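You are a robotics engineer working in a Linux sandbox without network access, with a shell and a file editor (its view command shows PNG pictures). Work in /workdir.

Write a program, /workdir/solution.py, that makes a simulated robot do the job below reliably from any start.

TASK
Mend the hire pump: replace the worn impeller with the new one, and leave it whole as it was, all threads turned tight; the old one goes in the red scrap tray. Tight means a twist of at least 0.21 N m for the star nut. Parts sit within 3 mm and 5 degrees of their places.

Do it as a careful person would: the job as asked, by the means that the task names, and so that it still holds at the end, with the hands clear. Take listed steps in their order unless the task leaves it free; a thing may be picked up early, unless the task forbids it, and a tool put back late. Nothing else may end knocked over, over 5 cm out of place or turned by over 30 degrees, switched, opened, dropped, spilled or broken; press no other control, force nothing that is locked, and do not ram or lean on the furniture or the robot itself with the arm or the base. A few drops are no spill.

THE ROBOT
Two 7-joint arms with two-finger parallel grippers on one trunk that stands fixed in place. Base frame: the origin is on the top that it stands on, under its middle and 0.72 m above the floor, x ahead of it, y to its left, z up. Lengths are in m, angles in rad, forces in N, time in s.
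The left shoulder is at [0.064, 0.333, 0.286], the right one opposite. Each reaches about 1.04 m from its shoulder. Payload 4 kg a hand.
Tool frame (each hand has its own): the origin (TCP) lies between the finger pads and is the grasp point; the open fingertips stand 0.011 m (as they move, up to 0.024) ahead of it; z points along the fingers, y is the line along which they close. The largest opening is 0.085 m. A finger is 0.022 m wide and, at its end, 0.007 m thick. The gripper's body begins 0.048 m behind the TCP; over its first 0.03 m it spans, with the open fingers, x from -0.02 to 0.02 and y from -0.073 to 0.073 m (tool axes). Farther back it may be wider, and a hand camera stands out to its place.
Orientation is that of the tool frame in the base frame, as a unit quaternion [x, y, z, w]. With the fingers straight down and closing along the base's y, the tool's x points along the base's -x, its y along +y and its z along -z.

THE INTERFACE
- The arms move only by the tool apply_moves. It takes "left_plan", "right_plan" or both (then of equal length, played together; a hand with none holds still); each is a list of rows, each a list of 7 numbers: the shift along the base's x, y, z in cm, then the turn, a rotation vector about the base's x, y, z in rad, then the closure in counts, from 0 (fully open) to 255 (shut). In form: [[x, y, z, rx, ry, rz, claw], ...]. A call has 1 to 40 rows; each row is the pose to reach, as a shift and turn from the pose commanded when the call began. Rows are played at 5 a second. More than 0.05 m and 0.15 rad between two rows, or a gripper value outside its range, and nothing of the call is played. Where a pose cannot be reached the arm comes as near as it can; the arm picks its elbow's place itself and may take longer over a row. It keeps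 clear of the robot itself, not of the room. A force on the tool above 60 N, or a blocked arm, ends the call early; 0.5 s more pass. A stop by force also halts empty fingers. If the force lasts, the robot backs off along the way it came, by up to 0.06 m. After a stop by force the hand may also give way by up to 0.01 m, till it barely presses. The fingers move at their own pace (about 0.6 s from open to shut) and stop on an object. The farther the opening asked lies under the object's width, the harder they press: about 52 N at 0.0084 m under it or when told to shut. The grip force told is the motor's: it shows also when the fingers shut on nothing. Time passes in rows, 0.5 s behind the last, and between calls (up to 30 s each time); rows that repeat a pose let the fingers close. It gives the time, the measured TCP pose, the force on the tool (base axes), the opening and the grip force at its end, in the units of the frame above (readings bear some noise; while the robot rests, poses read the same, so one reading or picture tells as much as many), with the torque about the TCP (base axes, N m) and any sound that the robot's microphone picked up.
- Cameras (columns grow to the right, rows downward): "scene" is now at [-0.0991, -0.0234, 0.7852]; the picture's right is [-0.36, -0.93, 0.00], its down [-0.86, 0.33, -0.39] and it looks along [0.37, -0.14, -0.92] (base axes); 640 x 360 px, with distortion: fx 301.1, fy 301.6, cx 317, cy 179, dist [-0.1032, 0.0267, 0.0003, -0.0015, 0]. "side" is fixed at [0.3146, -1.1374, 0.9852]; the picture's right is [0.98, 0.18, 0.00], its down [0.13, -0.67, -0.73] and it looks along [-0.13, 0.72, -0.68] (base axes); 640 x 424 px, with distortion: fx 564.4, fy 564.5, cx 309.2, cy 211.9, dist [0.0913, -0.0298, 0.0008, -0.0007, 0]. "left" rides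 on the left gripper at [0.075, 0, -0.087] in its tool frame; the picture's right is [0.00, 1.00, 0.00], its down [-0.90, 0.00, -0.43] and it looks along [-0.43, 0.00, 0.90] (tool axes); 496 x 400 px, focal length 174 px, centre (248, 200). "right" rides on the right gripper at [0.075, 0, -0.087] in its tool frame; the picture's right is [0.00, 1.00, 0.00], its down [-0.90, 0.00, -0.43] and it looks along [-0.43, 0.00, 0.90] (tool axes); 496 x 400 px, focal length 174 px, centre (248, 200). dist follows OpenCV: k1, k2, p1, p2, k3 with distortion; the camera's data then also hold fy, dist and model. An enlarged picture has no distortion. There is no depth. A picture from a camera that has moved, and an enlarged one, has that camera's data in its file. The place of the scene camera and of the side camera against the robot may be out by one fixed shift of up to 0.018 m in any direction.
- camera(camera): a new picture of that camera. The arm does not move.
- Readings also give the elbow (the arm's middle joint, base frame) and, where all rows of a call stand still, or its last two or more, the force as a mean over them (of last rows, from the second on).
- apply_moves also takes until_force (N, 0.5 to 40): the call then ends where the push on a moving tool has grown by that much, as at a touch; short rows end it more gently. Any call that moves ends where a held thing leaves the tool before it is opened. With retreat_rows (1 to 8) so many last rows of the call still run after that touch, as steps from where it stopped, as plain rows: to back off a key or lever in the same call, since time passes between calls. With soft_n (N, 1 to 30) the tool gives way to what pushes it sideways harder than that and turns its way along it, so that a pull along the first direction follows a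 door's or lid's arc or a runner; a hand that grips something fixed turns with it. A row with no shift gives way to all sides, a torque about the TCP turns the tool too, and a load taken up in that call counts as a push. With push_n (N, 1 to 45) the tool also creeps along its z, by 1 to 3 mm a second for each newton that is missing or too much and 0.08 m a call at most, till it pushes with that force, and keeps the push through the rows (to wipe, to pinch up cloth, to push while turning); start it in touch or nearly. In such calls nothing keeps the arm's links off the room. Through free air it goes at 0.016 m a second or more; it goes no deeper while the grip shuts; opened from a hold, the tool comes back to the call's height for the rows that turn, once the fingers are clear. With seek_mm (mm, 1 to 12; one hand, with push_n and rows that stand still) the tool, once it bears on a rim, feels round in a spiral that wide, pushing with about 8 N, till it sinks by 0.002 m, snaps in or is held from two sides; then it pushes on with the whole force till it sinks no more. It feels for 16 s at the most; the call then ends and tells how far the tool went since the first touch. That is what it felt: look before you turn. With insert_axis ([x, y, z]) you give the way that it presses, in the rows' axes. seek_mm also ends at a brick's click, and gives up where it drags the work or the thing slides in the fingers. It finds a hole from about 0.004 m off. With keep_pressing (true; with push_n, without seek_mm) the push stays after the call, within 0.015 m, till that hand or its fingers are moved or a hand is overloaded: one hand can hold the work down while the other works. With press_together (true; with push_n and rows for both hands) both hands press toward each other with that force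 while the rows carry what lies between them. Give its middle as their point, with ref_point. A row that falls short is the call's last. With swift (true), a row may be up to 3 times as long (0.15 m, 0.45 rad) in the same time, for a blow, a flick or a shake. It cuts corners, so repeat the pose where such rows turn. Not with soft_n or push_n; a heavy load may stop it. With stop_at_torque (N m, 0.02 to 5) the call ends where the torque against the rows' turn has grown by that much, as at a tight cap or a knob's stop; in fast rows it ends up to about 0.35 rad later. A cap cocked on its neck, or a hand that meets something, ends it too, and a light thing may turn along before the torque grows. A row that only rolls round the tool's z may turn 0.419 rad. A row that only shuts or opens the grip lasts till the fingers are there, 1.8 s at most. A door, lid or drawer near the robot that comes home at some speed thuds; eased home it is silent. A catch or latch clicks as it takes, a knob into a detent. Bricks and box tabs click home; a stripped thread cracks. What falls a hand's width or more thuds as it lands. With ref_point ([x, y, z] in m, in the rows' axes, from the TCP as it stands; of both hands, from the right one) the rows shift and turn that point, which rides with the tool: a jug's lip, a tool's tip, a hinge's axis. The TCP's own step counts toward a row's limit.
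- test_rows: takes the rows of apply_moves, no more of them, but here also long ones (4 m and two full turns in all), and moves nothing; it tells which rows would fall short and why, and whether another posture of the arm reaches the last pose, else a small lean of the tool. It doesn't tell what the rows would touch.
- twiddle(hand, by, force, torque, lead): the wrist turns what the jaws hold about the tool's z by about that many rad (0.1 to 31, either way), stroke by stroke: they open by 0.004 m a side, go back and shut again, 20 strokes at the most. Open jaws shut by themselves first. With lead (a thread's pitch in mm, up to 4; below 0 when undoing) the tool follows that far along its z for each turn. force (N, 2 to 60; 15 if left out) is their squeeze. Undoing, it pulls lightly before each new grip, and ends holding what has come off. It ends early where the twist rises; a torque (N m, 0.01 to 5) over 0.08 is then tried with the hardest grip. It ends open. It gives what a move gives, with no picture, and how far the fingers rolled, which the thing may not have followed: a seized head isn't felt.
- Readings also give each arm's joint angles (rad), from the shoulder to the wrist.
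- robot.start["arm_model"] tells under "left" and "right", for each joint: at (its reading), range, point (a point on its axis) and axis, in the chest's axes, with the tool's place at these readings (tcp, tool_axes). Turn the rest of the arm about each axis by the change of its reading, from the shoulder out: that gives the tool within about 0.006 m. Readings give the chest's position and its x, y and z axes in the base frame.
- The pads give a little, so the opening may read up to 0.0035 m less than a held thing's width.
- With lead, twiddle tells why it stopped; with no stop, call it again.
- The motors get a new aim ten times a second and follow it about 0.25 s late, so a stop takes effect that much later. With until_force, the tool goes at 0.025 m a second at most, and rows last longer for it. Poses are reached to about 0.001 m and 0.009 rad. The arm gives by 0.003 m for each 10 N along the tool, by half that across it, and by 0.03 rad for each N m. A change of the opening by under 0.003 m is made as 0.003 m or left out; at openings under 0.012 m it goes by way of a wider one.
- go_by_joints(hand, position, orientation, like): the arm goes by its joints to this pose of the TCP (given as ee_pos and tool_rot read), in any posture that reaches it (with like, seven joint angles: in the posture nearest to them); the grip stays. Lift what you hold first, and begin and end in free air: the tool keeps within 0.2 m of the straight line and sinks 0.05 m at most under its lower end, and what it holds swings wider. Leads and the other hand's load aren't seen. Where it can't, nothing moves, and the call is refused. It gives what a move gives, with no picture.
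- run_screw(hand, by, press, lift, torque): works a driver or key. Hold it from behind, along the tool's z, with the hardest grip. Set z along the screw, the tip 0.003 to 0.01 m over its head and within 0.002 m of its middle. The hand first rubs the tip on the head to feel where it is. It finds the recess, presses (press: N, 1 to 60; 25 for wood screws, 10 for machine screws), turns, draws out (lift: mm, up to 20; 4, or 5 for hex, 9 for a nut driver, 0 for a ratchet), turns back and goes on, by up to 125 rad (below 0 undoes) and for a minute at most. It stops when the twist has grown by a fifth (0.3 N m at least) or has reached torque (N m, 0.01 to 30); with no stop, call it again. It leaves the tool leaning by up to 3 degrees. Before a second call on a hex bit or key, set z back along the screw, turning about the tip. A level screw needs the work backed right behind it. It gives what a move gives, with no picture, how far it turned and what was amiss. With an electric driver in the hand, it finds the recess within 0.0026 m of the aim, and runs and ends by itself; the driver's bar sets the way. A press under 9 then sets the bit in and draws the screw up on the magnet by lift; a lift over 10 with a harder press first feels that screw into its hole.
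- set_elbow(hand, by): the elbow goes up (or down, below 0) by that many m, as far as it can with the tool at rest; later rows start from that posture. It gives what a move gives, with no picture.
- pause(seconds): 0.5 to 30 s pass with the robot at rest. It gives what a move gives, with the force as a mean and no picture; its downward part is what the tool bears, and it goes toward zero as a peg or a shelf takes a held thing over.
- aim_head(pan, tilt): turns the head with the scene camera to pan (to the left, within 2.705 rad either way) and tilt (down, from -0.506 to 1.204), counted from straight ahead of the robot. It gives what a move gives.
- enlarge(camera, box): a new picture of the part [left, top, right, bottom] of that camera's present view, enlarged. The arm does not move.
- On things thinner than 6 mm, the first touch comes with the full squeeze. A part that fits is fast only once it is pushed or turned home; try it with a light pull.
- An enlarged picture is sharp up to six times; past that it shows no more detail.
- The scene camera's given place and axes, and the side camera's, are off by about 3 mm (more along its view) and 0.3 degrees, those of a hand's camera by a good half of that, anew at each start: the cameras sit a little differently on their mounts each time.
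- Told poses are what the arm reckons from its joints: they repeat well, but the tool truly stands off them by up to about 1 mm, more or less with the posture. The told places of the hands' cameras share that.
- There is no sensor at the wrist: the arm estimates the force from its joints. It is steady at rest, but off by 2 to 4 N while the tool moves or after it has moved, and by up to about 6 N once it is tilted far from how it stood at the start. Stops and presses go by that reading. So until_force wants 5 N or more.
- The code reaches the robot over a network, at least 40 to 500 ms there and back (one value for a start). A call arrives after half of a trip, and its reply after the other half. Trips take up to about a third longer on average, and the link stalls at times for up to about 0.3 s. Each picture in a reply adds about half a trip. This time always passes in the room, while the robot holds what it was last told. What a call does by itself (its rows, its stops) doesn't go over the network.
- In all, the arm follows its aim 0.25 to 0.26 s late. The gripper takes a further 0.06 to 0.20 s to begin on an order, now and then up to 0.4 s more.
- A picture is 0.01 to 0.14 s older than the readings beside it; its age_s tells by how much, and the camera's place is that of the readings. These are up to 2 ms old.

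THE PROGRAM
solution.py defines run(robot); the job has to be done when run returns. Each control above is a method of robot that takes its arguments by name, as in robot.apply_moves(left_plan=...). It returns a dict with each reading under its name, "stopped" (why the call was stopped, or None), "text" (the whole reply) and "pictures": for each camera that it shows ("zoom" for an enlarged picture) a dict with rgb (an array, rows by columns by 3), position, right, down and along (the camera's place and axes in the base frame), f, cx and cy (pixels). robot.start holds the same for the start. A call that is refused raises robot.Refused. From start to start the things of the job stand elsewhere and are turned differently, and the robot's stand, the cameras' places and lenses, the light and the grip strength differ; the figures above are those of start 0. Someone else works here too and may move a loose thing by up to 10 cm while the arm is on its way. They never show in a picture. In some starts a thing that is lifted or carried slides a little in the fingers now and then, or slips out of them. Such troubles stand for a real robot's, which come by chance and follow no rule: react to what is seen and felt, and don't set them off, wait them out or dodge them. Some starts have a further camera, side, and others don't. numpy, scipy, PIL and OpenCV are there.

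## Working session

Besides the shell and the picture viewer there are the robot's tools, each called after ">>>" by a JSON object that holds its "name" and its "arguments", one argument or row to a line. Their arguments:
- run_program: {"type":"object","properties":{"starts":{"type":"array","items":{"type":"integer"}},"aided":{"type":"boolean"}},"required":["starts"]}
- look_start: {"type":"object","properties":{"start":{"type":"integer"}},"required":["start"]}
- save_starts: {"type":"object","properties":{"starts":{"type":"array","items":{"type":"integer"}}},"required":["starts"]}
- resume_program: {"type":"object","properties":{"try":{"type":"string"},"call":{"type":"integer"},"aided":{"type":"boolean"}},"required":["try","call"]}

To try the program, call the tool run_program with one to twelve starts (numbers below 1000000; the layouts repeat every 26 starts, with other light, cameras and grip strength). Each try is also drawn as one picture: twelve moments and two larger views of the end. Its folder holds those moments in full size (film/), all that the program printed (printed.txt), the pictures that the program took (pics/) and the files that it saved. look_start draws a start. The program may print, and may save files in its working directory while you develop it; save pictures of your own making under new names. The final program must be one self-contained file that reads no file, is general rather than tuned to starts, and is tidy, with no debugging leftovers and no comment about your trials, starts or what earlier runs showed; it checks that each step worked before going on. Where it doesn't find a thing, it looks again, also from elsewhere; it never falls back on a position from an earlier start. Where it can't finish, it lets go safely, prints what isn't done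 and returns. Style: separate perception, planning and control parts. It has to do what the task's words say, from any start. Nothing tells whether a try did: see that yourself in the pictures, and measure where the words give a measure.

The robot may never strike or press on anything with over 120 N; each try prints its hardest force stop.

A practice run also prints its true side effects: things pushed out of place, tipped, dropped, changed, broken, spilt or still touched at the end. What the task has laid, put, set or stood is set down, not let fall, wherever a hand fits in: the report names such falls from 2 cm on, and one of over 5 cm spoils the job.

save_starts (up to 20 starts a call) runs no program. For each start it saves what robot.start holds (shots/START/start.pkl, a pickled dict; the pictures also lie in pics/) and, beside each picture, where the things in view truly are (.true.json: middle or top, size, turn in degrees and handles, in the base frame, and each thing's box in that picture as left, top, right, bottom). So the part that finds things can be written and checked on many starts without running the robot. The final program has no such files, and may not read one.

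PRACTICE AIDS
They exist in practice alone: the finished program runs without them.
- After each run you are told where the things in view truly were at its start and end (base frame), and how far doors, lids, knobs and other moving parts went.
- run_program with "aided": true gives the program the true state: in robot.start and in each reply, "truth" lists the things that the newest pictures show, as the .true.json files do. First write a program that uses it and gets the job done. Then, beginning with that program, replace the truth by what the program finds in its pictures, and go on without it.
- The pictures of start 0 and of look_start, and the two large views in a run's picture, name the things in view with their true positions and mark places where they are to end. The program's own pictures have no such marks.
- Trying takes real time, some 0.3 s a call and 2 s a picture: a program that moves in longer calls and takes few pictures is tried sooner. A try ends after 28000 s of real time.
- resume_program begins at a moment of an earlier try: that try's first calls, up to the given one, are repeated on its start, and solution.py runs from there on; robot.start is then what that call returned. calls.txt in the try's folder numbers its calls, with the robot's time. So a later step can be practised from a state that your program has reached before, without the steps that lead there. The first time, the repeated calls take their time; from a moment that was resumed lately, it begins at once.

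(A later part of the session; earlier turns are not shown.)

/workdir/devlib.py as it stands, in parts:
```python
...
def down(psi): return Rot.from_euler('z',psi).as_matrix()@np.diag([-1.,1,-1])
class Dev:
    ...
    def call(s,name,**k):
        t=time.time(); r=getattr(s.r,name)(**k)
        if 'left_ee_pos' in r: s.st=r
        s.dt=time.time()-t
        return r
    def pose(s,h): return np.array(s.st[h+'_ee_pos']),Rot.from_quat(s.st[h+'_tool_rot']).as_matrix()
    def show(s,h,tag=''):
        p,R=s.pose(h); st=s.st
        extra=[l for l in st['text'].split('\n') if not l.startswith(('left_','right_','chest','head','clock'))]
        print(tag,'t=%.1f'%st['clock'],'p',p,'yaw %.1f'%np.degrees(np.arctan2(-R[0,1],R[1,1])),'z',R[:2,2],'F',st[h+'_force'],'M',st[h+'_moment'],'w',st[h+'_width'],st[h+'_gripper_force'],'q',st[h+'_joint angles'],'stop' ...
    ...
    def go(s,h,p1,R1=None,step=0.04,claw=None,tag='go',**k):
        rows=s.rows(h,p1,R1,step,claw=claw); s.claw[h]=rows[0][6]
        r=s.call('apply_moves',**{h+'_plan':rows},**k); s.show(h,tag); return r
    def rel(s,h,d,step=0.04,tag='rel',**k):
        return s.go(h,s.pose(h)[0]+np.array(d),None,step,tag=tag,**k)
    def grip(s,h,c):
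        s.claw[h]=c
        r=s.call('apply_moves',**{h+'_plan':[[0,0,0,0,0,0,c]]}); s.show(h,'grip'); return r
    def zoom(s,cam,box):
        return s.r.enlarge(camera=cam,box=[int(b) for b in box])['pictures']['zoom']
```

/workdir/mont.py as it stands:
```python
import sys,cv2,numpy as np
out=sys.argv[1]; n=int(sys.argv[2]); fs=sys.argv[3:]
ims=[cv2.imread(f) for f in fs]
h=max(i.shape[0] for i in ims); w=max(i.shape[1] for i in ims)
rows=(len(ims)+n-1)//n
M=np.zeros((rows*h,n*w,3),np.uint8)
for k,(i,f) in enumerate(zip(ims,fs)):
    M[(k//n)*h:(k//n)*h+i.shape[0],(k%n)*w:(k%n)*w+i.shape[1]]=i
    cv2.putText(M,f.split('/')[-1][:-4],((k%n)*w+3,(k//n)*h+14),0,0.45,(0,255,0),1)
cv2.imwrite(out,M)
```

View /workdir/pics/m.png

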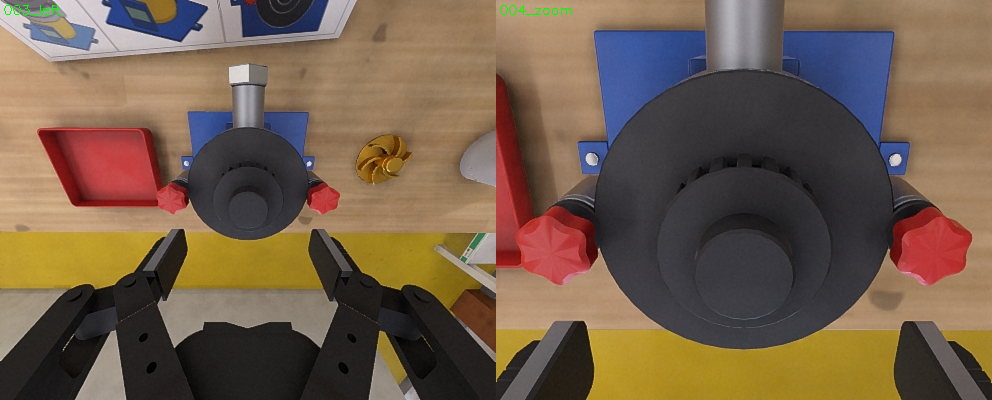

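View /workdir/pics/m2.png

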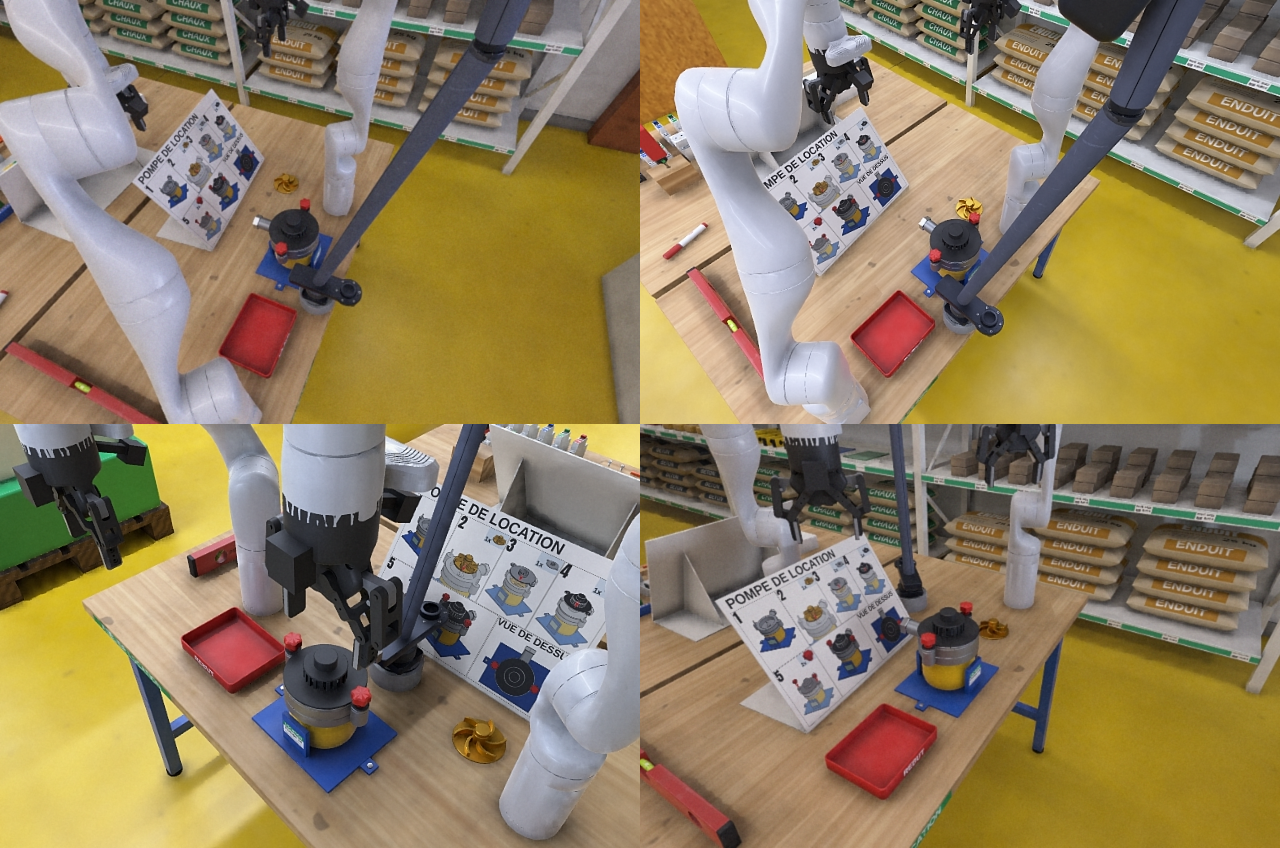

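```bash
cd /workdir; cat >> devlib.py <<'E'
def truth(r,*names):
    for t in r.get('truth',[]):
        if not names or t['name'] in names: print('   T',t['name'],t.get('centre',t.get('top')),t['size'],'yaw',t['yaw'],'tilt',t.get('tilt'),t.get('foot_top_z'))
def cw(w): return int(round(255*(1-w/0.0853)))
E
cat > solution.py <<'E'
import sys; sys.path.insert(0,'/workdir')
from devlib import *
def run(robot):
    d=Dev(robot); h='left'
    c=np.array([0.382,0.028,0.0]); n=np.array([0.327,0.083,0])
    d.go(h,n+[0,0,0.25],down(np.radians(135)),claw=cw(0.046))
    d.go(h,n+[0,0,0.172],step=0.02)
    d.call('camera',camera=h); d.zoom(h,[186,170,310,270])
    for k in range(6):
        r=d.call('twiddle',hand=h,by=-6.28,force=30,lead=-1.25); d.show(h,'tw')
        r=d.call('camera',camera=h); truth(r,'star nut'); d.zoom(h,[186,170,310,270])
        if d.st[h+'_gripper_force']>5: break
E
```

```text
(no output)
```

>>> {"name": "run_program", "arguments": {
  "starts": [3],
  "aided": true
}}

```text
start 3: the program ran to its end; ended at 224 s after 22 calls; force stops 0; side effects: none; picture: runs/006_start3/film.png
truly, at the start (base frame, m): wear plate middle [0.382, 0.028, 0.146], turned 135.0 degrees; strainer middle [0.382, 0.028, 0.163], turned 135.0 degrees; new impeller middle [0.204, 0.199, 0.018], turned 94.0 degrees; star nut middle [0.437, -0.027, 0.155], turned 135.0 degrees; star nut middle [0.327, 0.083, 0.155], turned 135.0 degrees; scrap top [0.566, -0.141, 0.004], turned 135.0 degrees; leaflet middle [0.261, -0.219, 0.133], turned 139.0 degrees; red scrap tray middle [0.566, -0.141, 0.015], turned 135.0 degrees
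truly, at the end (base frame, m): wear plate middle [0.382, 0.028, 0.146], turned 135.0 degrees; strainer middle [0.382, 0.028, 0.163], turned 135.0 degrees; new impeller middle [0.204, 0.199, 0.018], turned 94.0 degrees; star nut middle [0.437, -0.027, 0.155], turned 135.0 degrees; star nut middle [0.327, 0.083, 0.161], turned 134.0 degrees; scrap top [0.566, -0.141, 0.004], turned 135.0 degrees; leaflet middle [0.261, -0.219, 0.133], turned 139.0 degrees; red scrap tray middle [0.566, -0.141, 0.015], turned 135.0 degrees
ool's z of: [4.363, -4.363]"] real 1.1
tw t=34.9 p [0.3273 0.0833 0.1737] yaw -45.3 z [-0.0005 -0.0063] F [0.8, -2.1, 0.0] M [0.29, 0.1, -0.15] w 0.045 0.1 q [1.599, 0.508, 1.216, 2.007, -0.572, 1.021, -2.456] stop None ['fingers rolled: -6.283', 'strokes: 3'] real 60.1
   T star nut [0.437, -0.027, 0.155] [0.03, 0.03, 0.024] yaw 135.0 tilt 0 [0.143, 0.167]
   T star nut [0.327, 0.083, 0.156] [0.03, 0.03, 0.024] yaw 134.0 tilt 0 [0.144, 0.168]
tw t=72.7 p [0.3268 0.0835 0.1755] yaw -46.0 z [ 0.0092 -0.0039] F [-1.5, 0.3, 0.4] M [-0.13, -0.21, -0.06] w 0.045 0.1 q [1.606, 0.492, 1.204, 2.011, -0.55, 1.005, -2.471] stop None ['fingers rolled: -6.283', 'strokes: 3'] real 64.7
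   T star nut [0.437, -0.027, 0.155] [0.03, 0.03, 0.024] yaw 135.0 tilt 0 [0.143, 0.167]
   T star nut [0.327, 0.083, 0.157] [0.03, 0.03, 0.024] yaw 134.0 tilt 0 [0.145, 0.169]
tw t=110.6 p [0.3269 0.0833 0.176 ] yaw -46.5 z [0.0116 0.0016] F [-0.4, -1.7, -0.4] M [0.22, -0.04, -0.07] w 0.045 0.0 q [1.607, 0.49, 1.199, 2.007, -0.538, 1.004, -2.475] stop None ['fingers rolled: -6.283', 'strokes: 3'] real 58.9
   T star nut [0.437, -0.027, 0.155] [0.03, 0.03, 0.024] yaw 135.0 tilt 0 [0.143, 0.167]
   T star nut [0.327, 0.083, 0.158] [0.03, 0.03, 0.024] yaw 133.0 tilt 0 [0.146, 0.17]
tw t=148.2 p [0.3263 0.0841 0.1776] yaw -47.0 z [0.0074 0.012 ] F [0.0, -1.5, -0.2] M [0.22, -0.01, -0.07] w 0.045 0.1 q [1.616, 0.497, 1.211, 2.0, -0.534, 1.019, -2.471] stop None ['fingers rolled: -6.283', 'strokes: 3'] real 51.7
   T star nut [0.437, -0.027, 0.155] [0.03, 0.03, 0.024] yaw 135.0 tilt 0 [0.143, 0.167]
   T star nut [0.327, 0.083, 0.159] [0.03, 0.03, 0.024] yaw 133.0 tilt 0 [0.147, 0.171]
tw t=186.1 p [0.327  0.0832 0.1783] yaw -47.2 z [-0.0088  0.0148] F [-1.0, 0.3, -2.7] M [0.0, -0.2, -0.15] w 0.045 0.0 q [1.677, 0.644, 1.422, 1.986, -0.691, 1.162, -2.283] stop None ['fingers rolled: -6.283', 'strokes: 3'] real 50.1
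   T star nut [0.437, -0.027, 0.155] [0.03, 0.03, 0.024] yaw 135.0 tilt 0 [0.143, 0.167]
   T star nut [0.327, 0.083, 0.16] [0.03, 0.03, 0.024] yaw 133.0 tilt 0 [0.148, 0.172]
tw t=224.3 p [0.3272 0.0835 0.1793] yaw -47.0 z [-0.0236  0.0059] F [-1.4, 0.0, -0.9] M [-0.1, -0.2, -0.04] w 0.045 0.1 q [1.592, 0.525, 1.232, 1.977, -0.571, 1.079, -2.421] stop None ['fingers rolled: -6.283', 'strokes: 3'] real 51.1
   T star nut [0.437, -0.027, 0.155] [0.03, 0.03, 0.024] yaw 135.0 tilt 0 [0.143, 0.167]
   T star nut [0.327, 0.083, 0.161] [0.03, 0.03, 0.024] yaw 134.0 tilt 0 [0.149, 0.173]
```

```bash
cd /workdir; head -2 runs/006_start3/printed.txt | cut -c1-300; cat runs/006_start3/calls.txt | tr '\n' ';'; python3 mont.py pics/m.png 2 runs/006_start3/pics/003_left.png runs/006_start3/pics/004_zoom.png runs/006_start3/pics/021_left.png runs/006_start3/pics/022_zoom.png
```

```text
go t=4.0 p [0.3263 0.0831 0.2492] yaw 135.0 z [0.0034 0.0029] F [-2.1, -0.5, 1.3] M [0.14, -0.27, -0.14] w 0.0465 0.0 q [0.644, 0.201, -0.124, 1.833, 0.031, 1.112, 0.005] stop None ["left joints allow a turn about the tool's z of: [4.189, -3.142]"] real 3.4
go t=5.3 p [0.328  0.0832 0.172 ] yaw 135.0 z [-0.0003  0.0045] F [-2.0, -0.2, 1.3] M [0.03, -0.18, -0.08] w 0.0465 0.1 q [0.646, 0.312, -0.124, 1.972, 0.052, 0.862, -0.012] stop None ["left joints allow a turn about the tool's z of: [4.363, -4.363]"] real 1.1
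1 4.0 s apply_moves;2 5.3 s apply_moves;3 5.3 s camera;4 5.4 s enlarge;5 34.9 s twiddle;6 34.9 s camera;7 35.0 s enlarge;8 72.7 s twiddle;9 72.7 s camera;10 72.8 s enlarge;11 110.6 s twiddle;12 110.6 s camera;13 110.7 s enlarge;14 148.2 s twiddle;15 148.2 s camera;16 148.3 s enlarge;17 186.1 s twiddle;18 186.1 s camera;19 186.2 s enlarge;20 224.3 s twiddle;21 224.3 s camera;22 224.4 s enlarge;[ WARN:0@0.006] global loadsave.cpp:275 findDecoder imread_('runs/006_start3/pics/003_left.png'): can't open/read file: check file path/integrity
[ WARN:0@0.006] global loadsave.cpp:275 findDecoder imread_('runs/006_start3/pics/004_zoom.png'): can't open/read file: check file path/integrity
[ WARN:0@0.006] global loadsave.cpp:275 findDecoder imread_('runs/006_start3/pics/021_left.png'): can't open/read file: check file path/integrity
[ WARN:0@0.006] global loadsave.cpp:275 findDecoder imread_('runs/006_start3/pics/022_zoom.png'): can't open/read file: check file path/integrity
Traceback (most recent call last):
  File "/workdir/mont.py", line 4, in <module>
    h=max(i.shape[0] for i in ims); w=max(i.shape[1] for i in ims)
  File "/workdir/mont.py", line 4, in <genexpr>
    h=max(i.shape[0] for i in ims); w=max(i.shape[1] for i in ims)
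          ^^^^^^^
AttributeError: 'NoneType' object has no attribute 'shape'
```

View /workdir/pics/m.png

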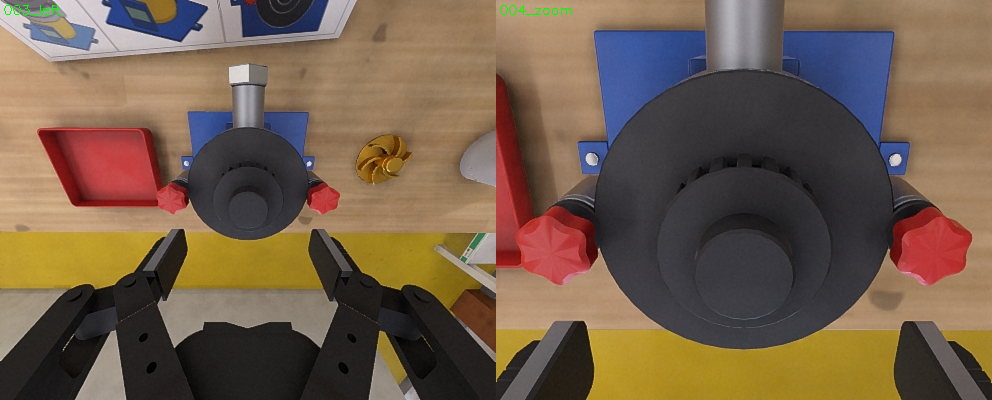

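```bash
cd /workdir; ls runs/006_start3/pics/*.png | tr '\n' ' '; f=(runs/006_start3/pics/*.png); python3 mont.py pics/m.png 2 ${f[4]} ${f[5]} ${f[-2]} ${f[-1]}
```

```text
runs/006_start3/pics/000_left.png runs/006_start3/pics/000_right.png runs/006_start3/pics/000_scene.png runs/006_start3/pics/000_side.png runs/006_start3/pics/004_left.png runs/006_start3/pics/005_zoom.png runs/006_start3/pics/008_left.png runs/006_start3/pics/009_zoom.png runs/006_start3/pics/012_left.png runs/006_start3/pics/013_zoom.png runs/006_start3/pics/016_left.png runs/006_start3/pics/017_zoom.png runs/006_start3/pics/020_left.png runs/006_start3/pics/021_zoom.png runs/006_start3/pics/024_left.png runs/006_start3/pics/025_zoom.png runs/006_start3/pics/028_left.png runs/006_start3/pics/029_zoom.png 
```

View /workdir/pics/m.png

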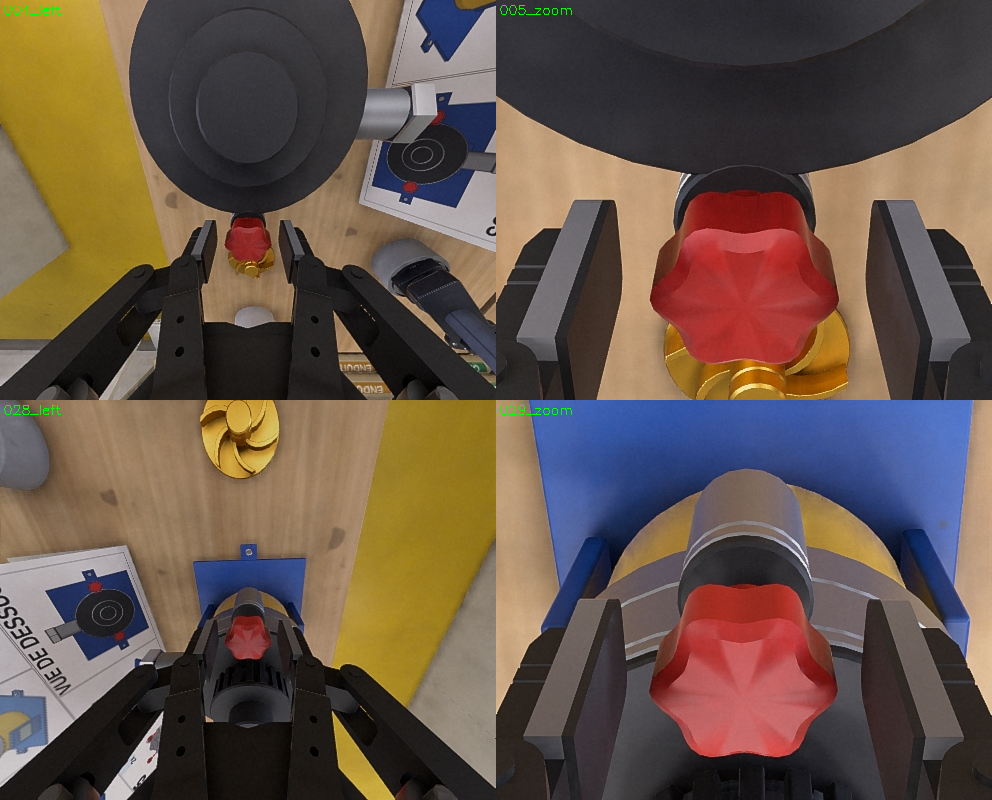

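```bash
cd /workdir; cat > solution.py <<'E'
import sys; sys.path.insert(0,'/workdir')
from devlib import *
def run(robot):
    d=Dev(robot); h='left'
    c=np.array([0.382,0.028,0.0]); n=np.array([0.327,0.083,0])
    d.go(h,n+[0,0,0.25],down(np.radians(-15)),claw=cw(0.042))
    d.go(h,n+[0,0,0.172],down(np.radians(-15)),step=0.02)
    d.go(h,n+[0,0,0.172],down(np.radians(-15)),step=0.02)
    A=np.radians(300); N=13
    for k in range(16):
        d.grip(h,cw(0.02))
        d.call('apply_moves',left_plan=[[0,0,0.1*A/6.283*i/N,0,0,A*i/N,cw(0.02)] for i in range(1,N+1)]); d.show(h,'roll')
        z0=d.pose(h)[0][2]
        d.call('apply_moves',left_plan=[[0,0,0.2,0,0,0,cw(0.02)]]*2); d.show(h,'pull')
        r=d.call('camera',camera=h); truth(r,'star nut')
        z1=d.pose(h)[0][2]
        if z1-z0>0.0016 and k>5:
            d.call('apply_moves',left_plan=[[0,0,0.2,0,0,0,cw(0.02)]]*2); d.show(h,'pull2')
            if d.pose(h)[0][2]-z0>0.0032: break
            d.call('apply_moves',left_plan=[[0,0,-0.2,0,0,0,cw(0.02)]]*2)
        d.call('apply_moves',left_plan=[[0,0,-0.2,0,0,0,cw(0.02)],[0,0,-0.2,0,0,0,cw(0.042)]]+[[0,0,-0.2,0,0,-A*i/N,cw(0.042)] for i in range(1,N+1)]); d.show(h,'back')
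    d.rel(h,[0,0,0.04],step=0.01)
    r=d.call('camera',camera=h); truth(r,'star nut'); d.zoom(h,[186,170,310,270])
E
```

```text
(no output)
```

>>> {"name": "run_program", "arguments": {
  "starts": [3],
  "aided": true
}}

```text
start 3: the program ran to its end; ended at 93 s after 46 calls; force stops 0; side effects: wj knob is still touched; picture: runs/007_start3/film.png
truly, at the start (base frame, m): wear plate middle [0.382, 0.028, 0.146], turned 135.0 degrees; strainer middle [0.382, 0.028, 0.163], turned 135.0 degrees; new impeller middle [0.204, 0.199, 0.018], turned 94.0 degrees; star nut middle [0.437, -0.027, 0.155], turned 135.0 degrees; star nut middle [0.327, 0.083, 0.155], turned 135.0 degrees; scrap top [0.566, -0.141, 0.004], turned 135.0 degrees; leaflet middle [0.261, -0.219, 0.133], turned 139.0 degrees; red scrap tray middle [0.566, -0.141, 0.015], turned 135.0 degrees
truly, at the end (base frame, m): wear plate middle [0.382, 0.028, 0.146], turned 135.0 degrees; strainer middle [0.382, 0.028, 0.163], turned 135.0 degrees; new impeller middle [0.204, 0.199, 0.018], turned 94.0 degrees; star nut middle [0.437, -0.027, 0.155], turned 135.0 degrees; star nut middle [0.327, 0.084, 0.206], turned 17.0 degrees; scrap top [0.566, -0.141, 0.004], turned 135.0 degrees; leaflet middle [0.261, -0.219, 0.133], turned 139.0 degrees; red scrap tray middle [0.566, -0.141, 0.015], turned 135.0 degrees
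0.911, 1.728, 2.005, -0.92, 1.426, -1.517] stop None ["left joints allow a turn about the tool's z of: [5.585, -1.745]"] real 7.0
pull t=78.9 p [0.3271 0.0825 0.1783] yaw -75.3 z [ 0.0027 -0.0096] F [-1.9, 2.1, -4.0] M [-0.36, -0.35, -0.03] w 0.0301 36.4 q [1.7, 0.913, 1.73, 2.005, -0.92, 1.426, -1.515] stop None ["left joints allow a turn about the tool's z of: [5.585, -1.745]"] real 1.8
   T star nut [0.437, -0.027, 0.155] [0.03, 0.03, 0.024] yaw 135.0 tilt 0 [0.143, 0.167]
   T star nut [0.327, 0.083, 0.161] [0.03, 0.03, 0.024] yaw 76.0 tilt 0 [0.149, 0.173]
back t=84.1 p [0.3279 0.0822 0.1782] yaw -15.5 z [ 0.0066 -0.011 ] F [-0.9, -1.3, -0.4] M [0.23, -0.13, -0.06] w 0.0415 0.1 q [-0.136, 0.969, -1.648, 1.95, 0.99, 1.412, 1.62] stop None ["left joints allow a turn about the tool's z of: [1.745, -5.76]"] real 5.0
grip t=85.0 p [0.3286 0.0837 0.1778] yaw -15.1 z [ 0.0071 -0.007 ] F [0.1, 2.3, -0.3] M [0.17, -0.12, -0.05] w 0.0301 36.8 q [-0.138, 0.965, -1.646, 1.95, 0.988, 1.41, 1.614] stop None ["left joints allow a turn about the tool's z of: [1.745, -5.76]"] real 1.3
roll t=89.3 p [0.3277 0.0821 0.1787] yaw -75.1 z [-0.0049 -0.0063] F [-1.9, -0.1, 1.5] M [-0.07, -0.06, -0.16] w 0.0301 36.3 q [1.691, 0.909, 1.721, 1.997, -0.915, 1.431, -1.522] stop None ["left joints allow a turn about the tool's z of: [5.585, -1.745]"] real 6.8
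pull t=90.2 p [0.3277 0.0822 0.1805] yaw -75.0 z [-0.0033 -0.0076] F [-2.3, 0.2, -1.4] M [0.01, -0.25, -0.11] w 0.0301 37.0 q [1.695, 0.908, 1.724, 1.995, -0.911, 1.433, -1.525] stop None ["left joints allow a turn about the tool's z of: [5.585, -1.745]"] real 1.6
   T star nut [0.437, -0.027, 0.155] [0.03, 0.03, 0.024] yaw 135.0 tilt 0 [0.143, 0.167]
   T star nut [0.327, 0.084, 0.164] [0.03, 0.03, 0.024] yaw 17.0 tilt 0 [0.151, 0.176]
pull2 t=91.2 p [0.3276 0.0823 0.1825] yaw -75.0 z [-0.0033 -0.0076] F [0.0, 0.5, -0.4] M [-0.06, 0.09, -0.08] w 0.0301 36.9 q [1.696, 0.904, 1.728, 1.991, -0.908, 1.436, -1.529] stop None ["left joints allow a turn about the tool's z of: [5.585, -1.745]"] real 1.3
rel t=92.8 p [0.3277 0.083  0.2226] yaw -75.0 z [-0.0033 -0.0076] F [-1.0, -1.7, 0.2] M [0.27, -0.15, -0.08] w 0.0301 37.0 q [1.724, 0.848, 1.792, 1.92, -0.829, 1.504, -1.58] stop None ["left joints allow a turn about the tool's z of: [5.585, -1.745]"] real 2.3
   T star nut [0.437, -0.027, 0.155] [0.03, 0.03, 0.024] yaw 135.0 tilt 0 [0.143, 0.167]
   T star nut [0.327, 0.084, 0.206] [0.03, 0.03, 0.024] yaw 17.0 tilt 0 [0.194, 0.218]
```

```bash
cd /workdir; sed -e 's/stop None.*real/ r/' runs/007_start3/printed.txt | grep -v "0.437, -0.027" | cut -c1-215; cat runs/007_start3/calls.txt | tr '\n' ';' | sed 's/apply_moves/am/g'; f=(runs/007_start3/pics/*.png); python3 mont.py pics/m.png 2 ${f[-2]} ${f[-1]}
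```

```text
go t=1.9 p [0.3269 0.083  0.2493] yaw -14.9 z [-0.0017  0.0022] F [-1.2, -2.4, -1.1] M [0.36, -0.22, -0.08] w 0.0425 0.0 q [0.518, 0.213, -0.272, 1.824, 0.065, 1.117, 2.59]  r 1.7
go t=3.2 p [0.3265 0.0834 0.1727] yaw -14.9 z [-0.0034  0.0045] F [-0.6, 0.0, 0.9] M [-0.05, -0.14, -0.04] w 0.0425 0.1 q [0.531, 0.321, -0.272, 1.97, 0.113, 0.869, 2.539]  r 1.1
go t=4.0 p [0.3279 0.0826 0.1722] yaw -14.9 z [ 0.0072 -0.007 ] F [-1.2, 0.5, -0.4] M [-0.04, -0.19, -0.14] w 0.0425 0.0 q [0.525, 0.316, -0.272, 1.979, 0.112, 0.85, 2.545]  r 0.7
grip t=4.9 p [0.3282 0.0837 0.1722] yaw -14.9 z [ 0.0074 -0.005 ] F [-0.8, 3.7, 0.2] M [-0.12, -0.3, -0.06] w 0.0301 37.2 q [0.525, 0.316, -0.272, 1.979, 0.113, 0.852, 2.543]  r 2.2
roll t=9.8 p [0.3273 0.0824 0.1734] yaw -74.9 z [-0.0085 -0.0111] F [-2.5, 2.6, -1.1] M [-0.22, 0.02, -0.04] w 0.0301 37.1 q [1.684, 0.916, 1.71, 2.007, -0.927, 1.424, -1.517]  r 12.1
pull t=10.7 p [0.3273 0.0824 0.1734] yaw -75.2 z [-0.0101 -0.0099] F [-0.3, 0.9, -3.9] M [-0.18, 0.0, 0.0] w 0.0301 36.8 q [1.682, 0.915, 1.707, 2.005, -0.925, 1.424, -1.513]  r 2.4
   T star nut [0.327, 0.083, 0.156] [0.03, 0.03, 0.024] yaw 75.0 tilt 0 [0.144, 0.168]
back t=15.8 p [0.3284 0.0829 0.1728] yaw -15.2 z [ 0.0046 -0.0107] F [-1.3, 1.3, -1.2] M [-0.2, -0.29, -0.07] w 0.0415 0.1 q [-0.129, 1.012, -1.676, 1.958, 1.023, 1.443, 1.581]  r 5.7
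grip t=17.0 p [0.3275 0.0841 0.1725] yaw -15.2 z [ 0.0052 -0.0067] F [-1.0, 4.4, 0.5] M [-0.17, -0.22, -0.07] w 0.0301 36.4 q [-0.129, 1.011, -1.674, 1.96, 1.021, 1.443, 1.58]  r 2.2
roll t=21.4 p [0.3271 0.0829 0.174 ] yaw -74.9 z [ 0.0015 -0.0112] F [-6.1, 1.7, -0.8] M [0.28, 0.01, -0.05] w 0.0301 36.5 q [1.7, 0.84, 1.646, 2.014, -0.878, 1.333, -1.578]  r 9.9
pull t=22.4 p [0.327  0.0829 0.174 ] yaw -74.8 z [ 0.0027 -0.0096] F [-3.8, 1.6, -4.4] M [0.1, 0.16, -0.05] w 0.0301 36.6 q [1.702, 0.84, 1.646, 2.014, -0.88, 1.333, -1.58]  r 2.3
   T star nut [0.327, 0.083, 0.157] [0.03, 0.03, 0.024] yaw 15.0 tilt 0 [0.145, 0.169]
back t=27.3 p [0.3286 0.0831 0.1738] yaw -15.3 z [ 0.0009 -0.0082] F [-0.5, -1.1, -0.3] M [0.23, -0.09, -0.07] w 0.0415 0.1 q [-0.136, 0.967, -1.632, 1.953, 0.99, 1.398, 1.623]  r 5.2
grip t=28.4 p [0.3286 0.0838 0.1737] yaw -15.2 z [ 0.0015 -0.0042] F [-0.4, 2.0, -1.1] M [0.14, -0.27, -0.04] w 0.0301 36.5 q [-0.134, 0.965, -1.628, 1.951, 0.988, 1.4, 1.621]  r 2.1
roll t=32.7 p [0.3274 0.0824 0.175 ] yaw -75.2 z [ 0.0015 -0.0112] F [-2.5, -1.0, 3.4] M [-0.06, -0.46, -0.1] w 0.0301 36.8 q [1.702, 0.834, 1.642, 2.011, -0.874, 1.333, -1.578]  r 9.1
pull t=33.6 p [0.3274 0.0824 0.175 ] yaw -75.2 z [ 0.0027 -0.0096] F [-1.8, -3.0, -1.1] M [-0.06, -0.5, -0.08] w 0.0301 36.7 q [1.703, 0.836, 1.644, 2.009, -0.874, 1.333, -1.581]  r 1.7
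   T star nut [0.327, 0.083, 0.158] [0.03, 0.03, 0.024] yaw -44.0 tilt 0 [0.146, 0.17]
back t=38.6 p [0.3284 0.0835 0.1747] yaw -15.4 z [ 0.0029 -0.0085] F [-2.3, -0.4, -1.6] M [-0.01, -0.37, -0.09] w 0.0415 0.0 q [-0.136, 0.969, -1.635, 1.953, 0.99, 1.401, 1.621]  r 4.9
grip t=39.7 p [0.3284 0.0839 0.1746] yaw -15.2 z [ 0.0037 -0.0025] F [-0.4, 1.7, 0.1] M [0.13, -0.28, -0.11] w 0.0301 36.7 q [-0.133, 0.965, -1.632, 1.951, 0.988, 1.403, 1.62]  r 1.7
roll t=43.9 p [0.3273 0.0823 0.1756] yaw -75.2 z [ 0.0002 -0.0128] F [-4.4, -1.4, 3.7] M [0.16, -0.3, -0.03] w 0.0301 36.7 q [1.689, 0.948, 1.754, 2.009, -0.946, 1.461, -1.485]  r 7.2
pull t=44.9 p [0.3272 0.0823 0.1757] yaw -75.2 z [ 0.0027 -0.0096] F [-2.4, -3.7, -1.8] M [0.24, -0.5, -0.03] w 0.0301 37.0 q [1.693, 0.949, 1.756, 2.011, -0.946, 1.459, -1.487]  r 1.8
   T star nut [0.327, 0.083, 0.159] [0.03, 0.03, 0.024] yaw -104.0 tilt 0 [0.147, 0.171]
back t=49.8 p [0.328  0.0831 0.1755] yaw -15.1 z [ 0.0029 -0.0085] F [-1.4, 0.2, 0.9] M [0.03, -0.24, 0.04] w 0.0415 0.0 q [-0.133, 0.991, -1.662, 1.953, 1.005, 1.431, 1.595]  r 4.9
grip t=50.9 p [0.3279 0.0839 0.1753] yaw -15.1 z [ 0.0079 -0.001 ] F [-0.7, 3.0, 1.5] M [0.03, -0.23, 0.03] w 0.0301 37.0 q [-0.129, 0.99, -1.66, 1.953, 1.004, 1.433, 1.595]  r 1.5
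roll t=55.1 p [0.3271 0.0827 0.1766] yaw -75.2 z [ 0.0015 -0.0112] F [-5.5, 1.6, 1.8] M [0.0, 0.08, -0.05] w 0.0301 36.5 q [1.7, 0.871, 1.684, 2.009, -0.897, 1.377, -1.546]  r 7.0
pull t=56.1 p [0.3271 0.0828 0.1766] yaw -75.0 z [-0.0013 -0.0116] F [-4.4, 0.6, -3.6] M [0.06, 0.09, -0.03] w 0.0301 36.7 q [1.7, 0.871, 1.684, 2.009, -0.897, 1.379, -1.548]  r 1.4
   T star nut [0.327, 0.083, 0.16] [0.03, 0.03, 0.024] yaw -164.0 tilt 0 [0.148, 0.172]
back t=61.4 p [0.3276 0.0829 0.1754] yaw -15.2 z [ 0.0052 -0.0067] F [-1.1, 0.4, -1.6] M [-0.12, -0.18, -0.08] w 0.0415 0.0 q [-0.133, 0.967, -1.639, 1.953, 0.99, 1.405, 1.613]  r 4.9
grip t=62.5 p [0.3276 0.0838 0.1756] yaw -15.1 z [ 0.0079 -0.001 ] F [-2.0, 2.2, 0.0] M [0.14, -0.37, -0.08] w 0.0301 37.0 q [-0.133, 0.965, -1.637, 1.953, 0.988, 1.408, 1.613]  r 1.6
roll t=66.8 p [0.3272 0.0829 0.177 ] yaw -74.7 z [ 0.0011 -0.0084] F [-4.9, 2.3, 1.1] M [-0.07, -0.08, -0.21] w 0.0301 37.2 q [1.696, 0.918, 1.73, 2.007, -0.923, 1.429, -1.52]  r 7.0
pull t=67.7 p [0.3271 0.0828 0.177 ] yaw -74.7 z [ 0.0023 -0.0068] F [-4.3, 1.7, -3.7] M [-0.04, -0.2, -0.2] w 0.0301 36.5 q [1.698, 0.918, 1.73, 2.007, -0.923, 1.428, -1.522]  r 1.6
   T star nut [0.327, 0.083, 0.16] [0.03, 0.03, 0.024] yaw 136.0 tilt 0 [0.148, 0.172]
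back t=72.8 p [0.3279 0.0828 0.1771] yaw -15.3 z [ 0.0046 -0.0107] F [-2.5, -0.1, 0.7] M [0.09, -0.3, -0.06] w 0.0415 0.0 q [-0.136, 0.969, -1.646, 1.951, 0.988, 1.408, 1.616]  r 5.1
grip t=73.8 p [0.3284 0.0839 0.177 ] yaw -15.2 z [ 0.0054 -0.0048] F [-1.4, 2.7, 0.6] M [0.13, -0.34, -0.06] w 0.0301 37.1 q [-0.134, 0.967, -1.644, 1.95, 0.988, 1.412, 1.616]  r 1.4
roll t=78.0 p [0.3272 0.0826 0.1783] yaw -75.2 z [ 0.0015 -0.0112] F [-4.4, 3.8, 0.8] M [-0.35, -0.26, -0.05] w 0.0301 36.9 q [1.698, 0.911, 1.728, 2.005, -0.92, 1.426, -1.517]  r 7.0
pull t=78.9 p [0.3271 0.0825 0.1783] yaw -75.3 z [ 0.0027 -0.0096] F [-1.9, 2.1, -4.0] M [-0.36, -0.35, -0.03] w 0.0301 36.4 q [1.7, 0.913, 1.73, 2.005, -0.92, 1.426, -1.515]  r 1.8
   T star nut [0.327, 0.083, 0.161] [0.03, 0.03, 0.024] yaw 76.0 tilt 0 [0.149, 0.173]
back t=84.1 p [0.3279 0.0822 0.1782] yaw -15.5 z [ 0.0066 -0.011 ] F [-0.9, -1.3, -0.4] M [0.23, -0.13, -0.06] w 0.0415 0.1 q [-0.136, 0.969, -1.648, 1.95, 0.99, 1.412, 1.62]  r 5.0
grip t=85.0 p [0.3286 0.0837 0.1778] yaw -15.1 z [ 0.0071 -0.007 ] F [0.1, 2.3, -0.3] M [0.17, -0.12, -0.05] w 0.0301 36.8 q [-0.138, 0.965, -1.646, 1.95, 0.988, 1.41, 1.614]  r 1.3
roll t=89.3 p [0.3277 0.0821 0.1787] yaw -75.1 z [-0.0049 -0.0063] F [-1.9, -0.1, 1.5] M [-0.07, -0.06, -0.16] w 0.0301 36.3 q [1.691, 0.909, 1.721, 1.997, -0.915, 1.431, -1.522]  r 6.8
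pull t=90.2 p [0.3277 0.0822 0.1805] yaw -75.0 z [-0.0033 -0.0076] F [-2.3, 0.2, -1.4] M [0.01, -0.25, -0.11] w 0.0301 37.0 q [1.695, 0.908, 1.724, 1.995, -0.911, 1.433, -1.525]  r 1.6
   T star nut [0.327, 0.084, 0.164] [0.03, 0.03, 0.024] yaw 17.0 tilt 0 [0.151, 0.176]
pull2 t=91.2 p [0.3276 0.0823 0.1825] yaw -75.0 z [-0.0033 -0.0076] F [0.0, 0.5, -0.4] M [-0.06, 0.09, -0.08] w 0.0301 36.9 q [1.696, 0.904, 1.728, 1.991, -0.908, 1.436, -1.529]  r 1.3
rel t=92.8 p [0.3277 0.083  0.2226] yaw -75.0 z [-0.0033 -0.0076] F [-1.0, -1.7, 0.2] M [0.27, -0.15, -0.08] w 0.0301 37.0 q [1.724, 0.848, 1.792, 1.92, -0.829, 1.504, -1.58]  r 2.3
   T star nut [0.327, 0.084, 0.206] [0.03, 0.03, 0.024] yaw 17.0 tilt 0 [0.194, 0.218]
1 1.9 s am;2 3.2 s am;3 4.0 s am;4 4.9 s am;5 9.8 s am;6 10.7 s am;7 10.8 s camera;8 15.8 s am;9 17.0 s am;10 21.4 s am;11 22.4 s am;12 22.4 s camera;13 27.3 s am;14 28.4 s am;15 32.7 s am;16 33.6 s am;17 33.7 s camera;18 38.6 s am;19 39.7 s am;20 43.9 s am;21 44.9 s am;22 44.9 s camera;23 49.8 s am;24 50.9 s am;25 55.1 s am;26 56.1 s am;27 56.1 s camera;28 61.4 s am;29 62.5 s am;30 66.8 s am;31 67.7 s am;32 67.7 s camera;33 72.8 s am;34 73.8 s am;35 78.0 s am;36 78.9 s am;37 79.0 s camera;38 84.1 s am;39 85.0 s am;40 89.3 s am;41 90.2 s am;42 90.2 s camera;43 91.2 s am;44 92.8 s am;45 92.8 s camera;46 92.9 s enlarge;
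```

View /workdir/pics/m.png

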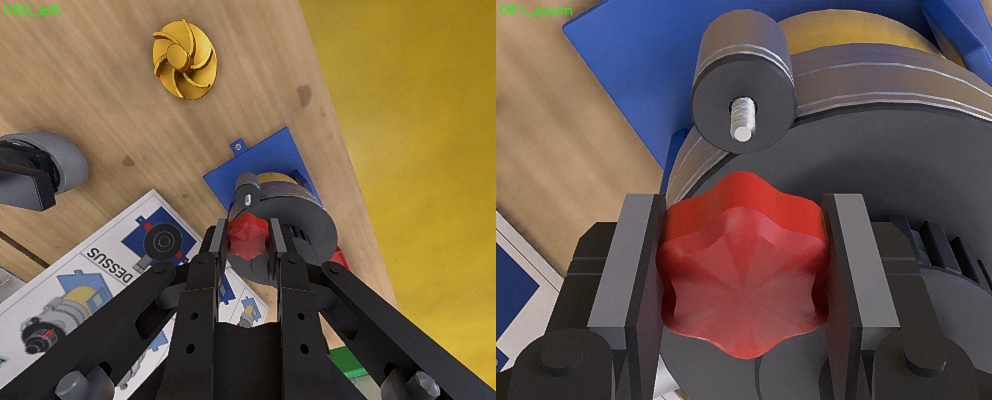

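```bash
cd /workdir; cat > topview.py <<'E'
import pickle,json,glob,numpy as np,cv2,sys
def project(pic,P):
    d=P-pic['position']; x=d@pic['right']; y=d@pic['down']; z=d@pic['along']
    z=np.where(z>1e-3,z,np.nan); x=x/z; y=y/z
    if 'dist' in pic:
        k1,k2,p1,p2,k3=pic['dist']; r2=x*x+y*y; s=1+k1*r2+k2*r2*r2+k3*r2**3
        x,y=x*s+2*p1*x*y+p2*(r2+2*x*x), y*s+p1*(r2+2*y*y)+2*p2*x*y
    return np.stack([pic['f']*x+pic['cx'],pic.get('fy',pic['f'])*y+pic['cy']],-1)
def truths(s):
    th={}
    for f in sorted(glob.glob(f'shots/{s}/pics/*.true.json')):
        for t in json.load(open(f))['things']: th[(t['name'],tuple(t.get('centre',t.get('top'))))]=t
    return list(th.values())
if __name__=='__main__':
  ims=[]
  for s in map(int,sys.argv[1:]):
    d=pickle.load(open(f'shots/{s}/start.pkl','rb')); T=truths(s)
    p=[t for t in T if t['name']=='strainer'][0]; c=np.array(p['centre'][:2]); a=np.radians(p['yaw']); u=np.array([np.cos(a),np.sin(a)]); v=np.array([-u[1],u[0]])
    res=0.002; U,V=np.meshgrid(np.arange(-0.65,0.65,res),np.arange(0.6,-0.2,-res))
    XY=c+U[...,None]*u+V[...,None]*v; P=np.dstack([XY,U*0])
    m=project(d['pictures']['scene'],P).astype(np.float32)
    im=cv2.remap(d['pictures']['scene']['rgb'],m[...,0],m[...,1],cv2.INTER_LINEAR)
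    px=lambda q:(int(((np.array(q[:2])-c)@u+0.65)/res),int((0.6-(np.array(q[:2])-c)@v)/res))
    for b,col in (((0.06,0.33),(0,160,0)),((0.06,-0.33),(0,0,255))):
        for r in (0.05,0.25,0.70): cv2.circle(im,px(b),int(r/res),col,1)
    cv2.circle(im,px((0,0)),30,(0,0,0),1)
    for t in T:
        if t['name'] in('leaflet','scrap'):
            a=np.radians(t['yaw']); e=np.array([np.cos(a),np.sin(a)]); f=np.array([-e[1],e[0]]); q=np.array(t.get('centre',t.get('top'))[:2])
            cv2.polylines(im,[np.array([px(q+e*i*t['size'][0]/2+f*j*t['size'][1]/2) for i,j in((1,1),(1,-1),(-1,-1),(-1,1))])],True,(255,0,255),1)
    for g in np.arange(-0.6,0.65,0.1):
        for h in np.arange(-0.1,0.6,0.1): cv2.circle(im,px(c+g*u+h*v),1,(0,0,0),-1)
    cv2.circle(im,px(c),34,(255,255,255),1)
    cv2.putText(im,str(s),(5,25),0,0.9,(255,0,0),2); ims.append(im)
  cv2.imwrite('pics/m.png',np.vstack([np.hstack(ims[i:i+3]) for i in range(0,len(ims),3)])[:,:,::-1])
E
python3 topview.py 0 4 12 3 8 17 9 23 25
```

```text
(no output)
```

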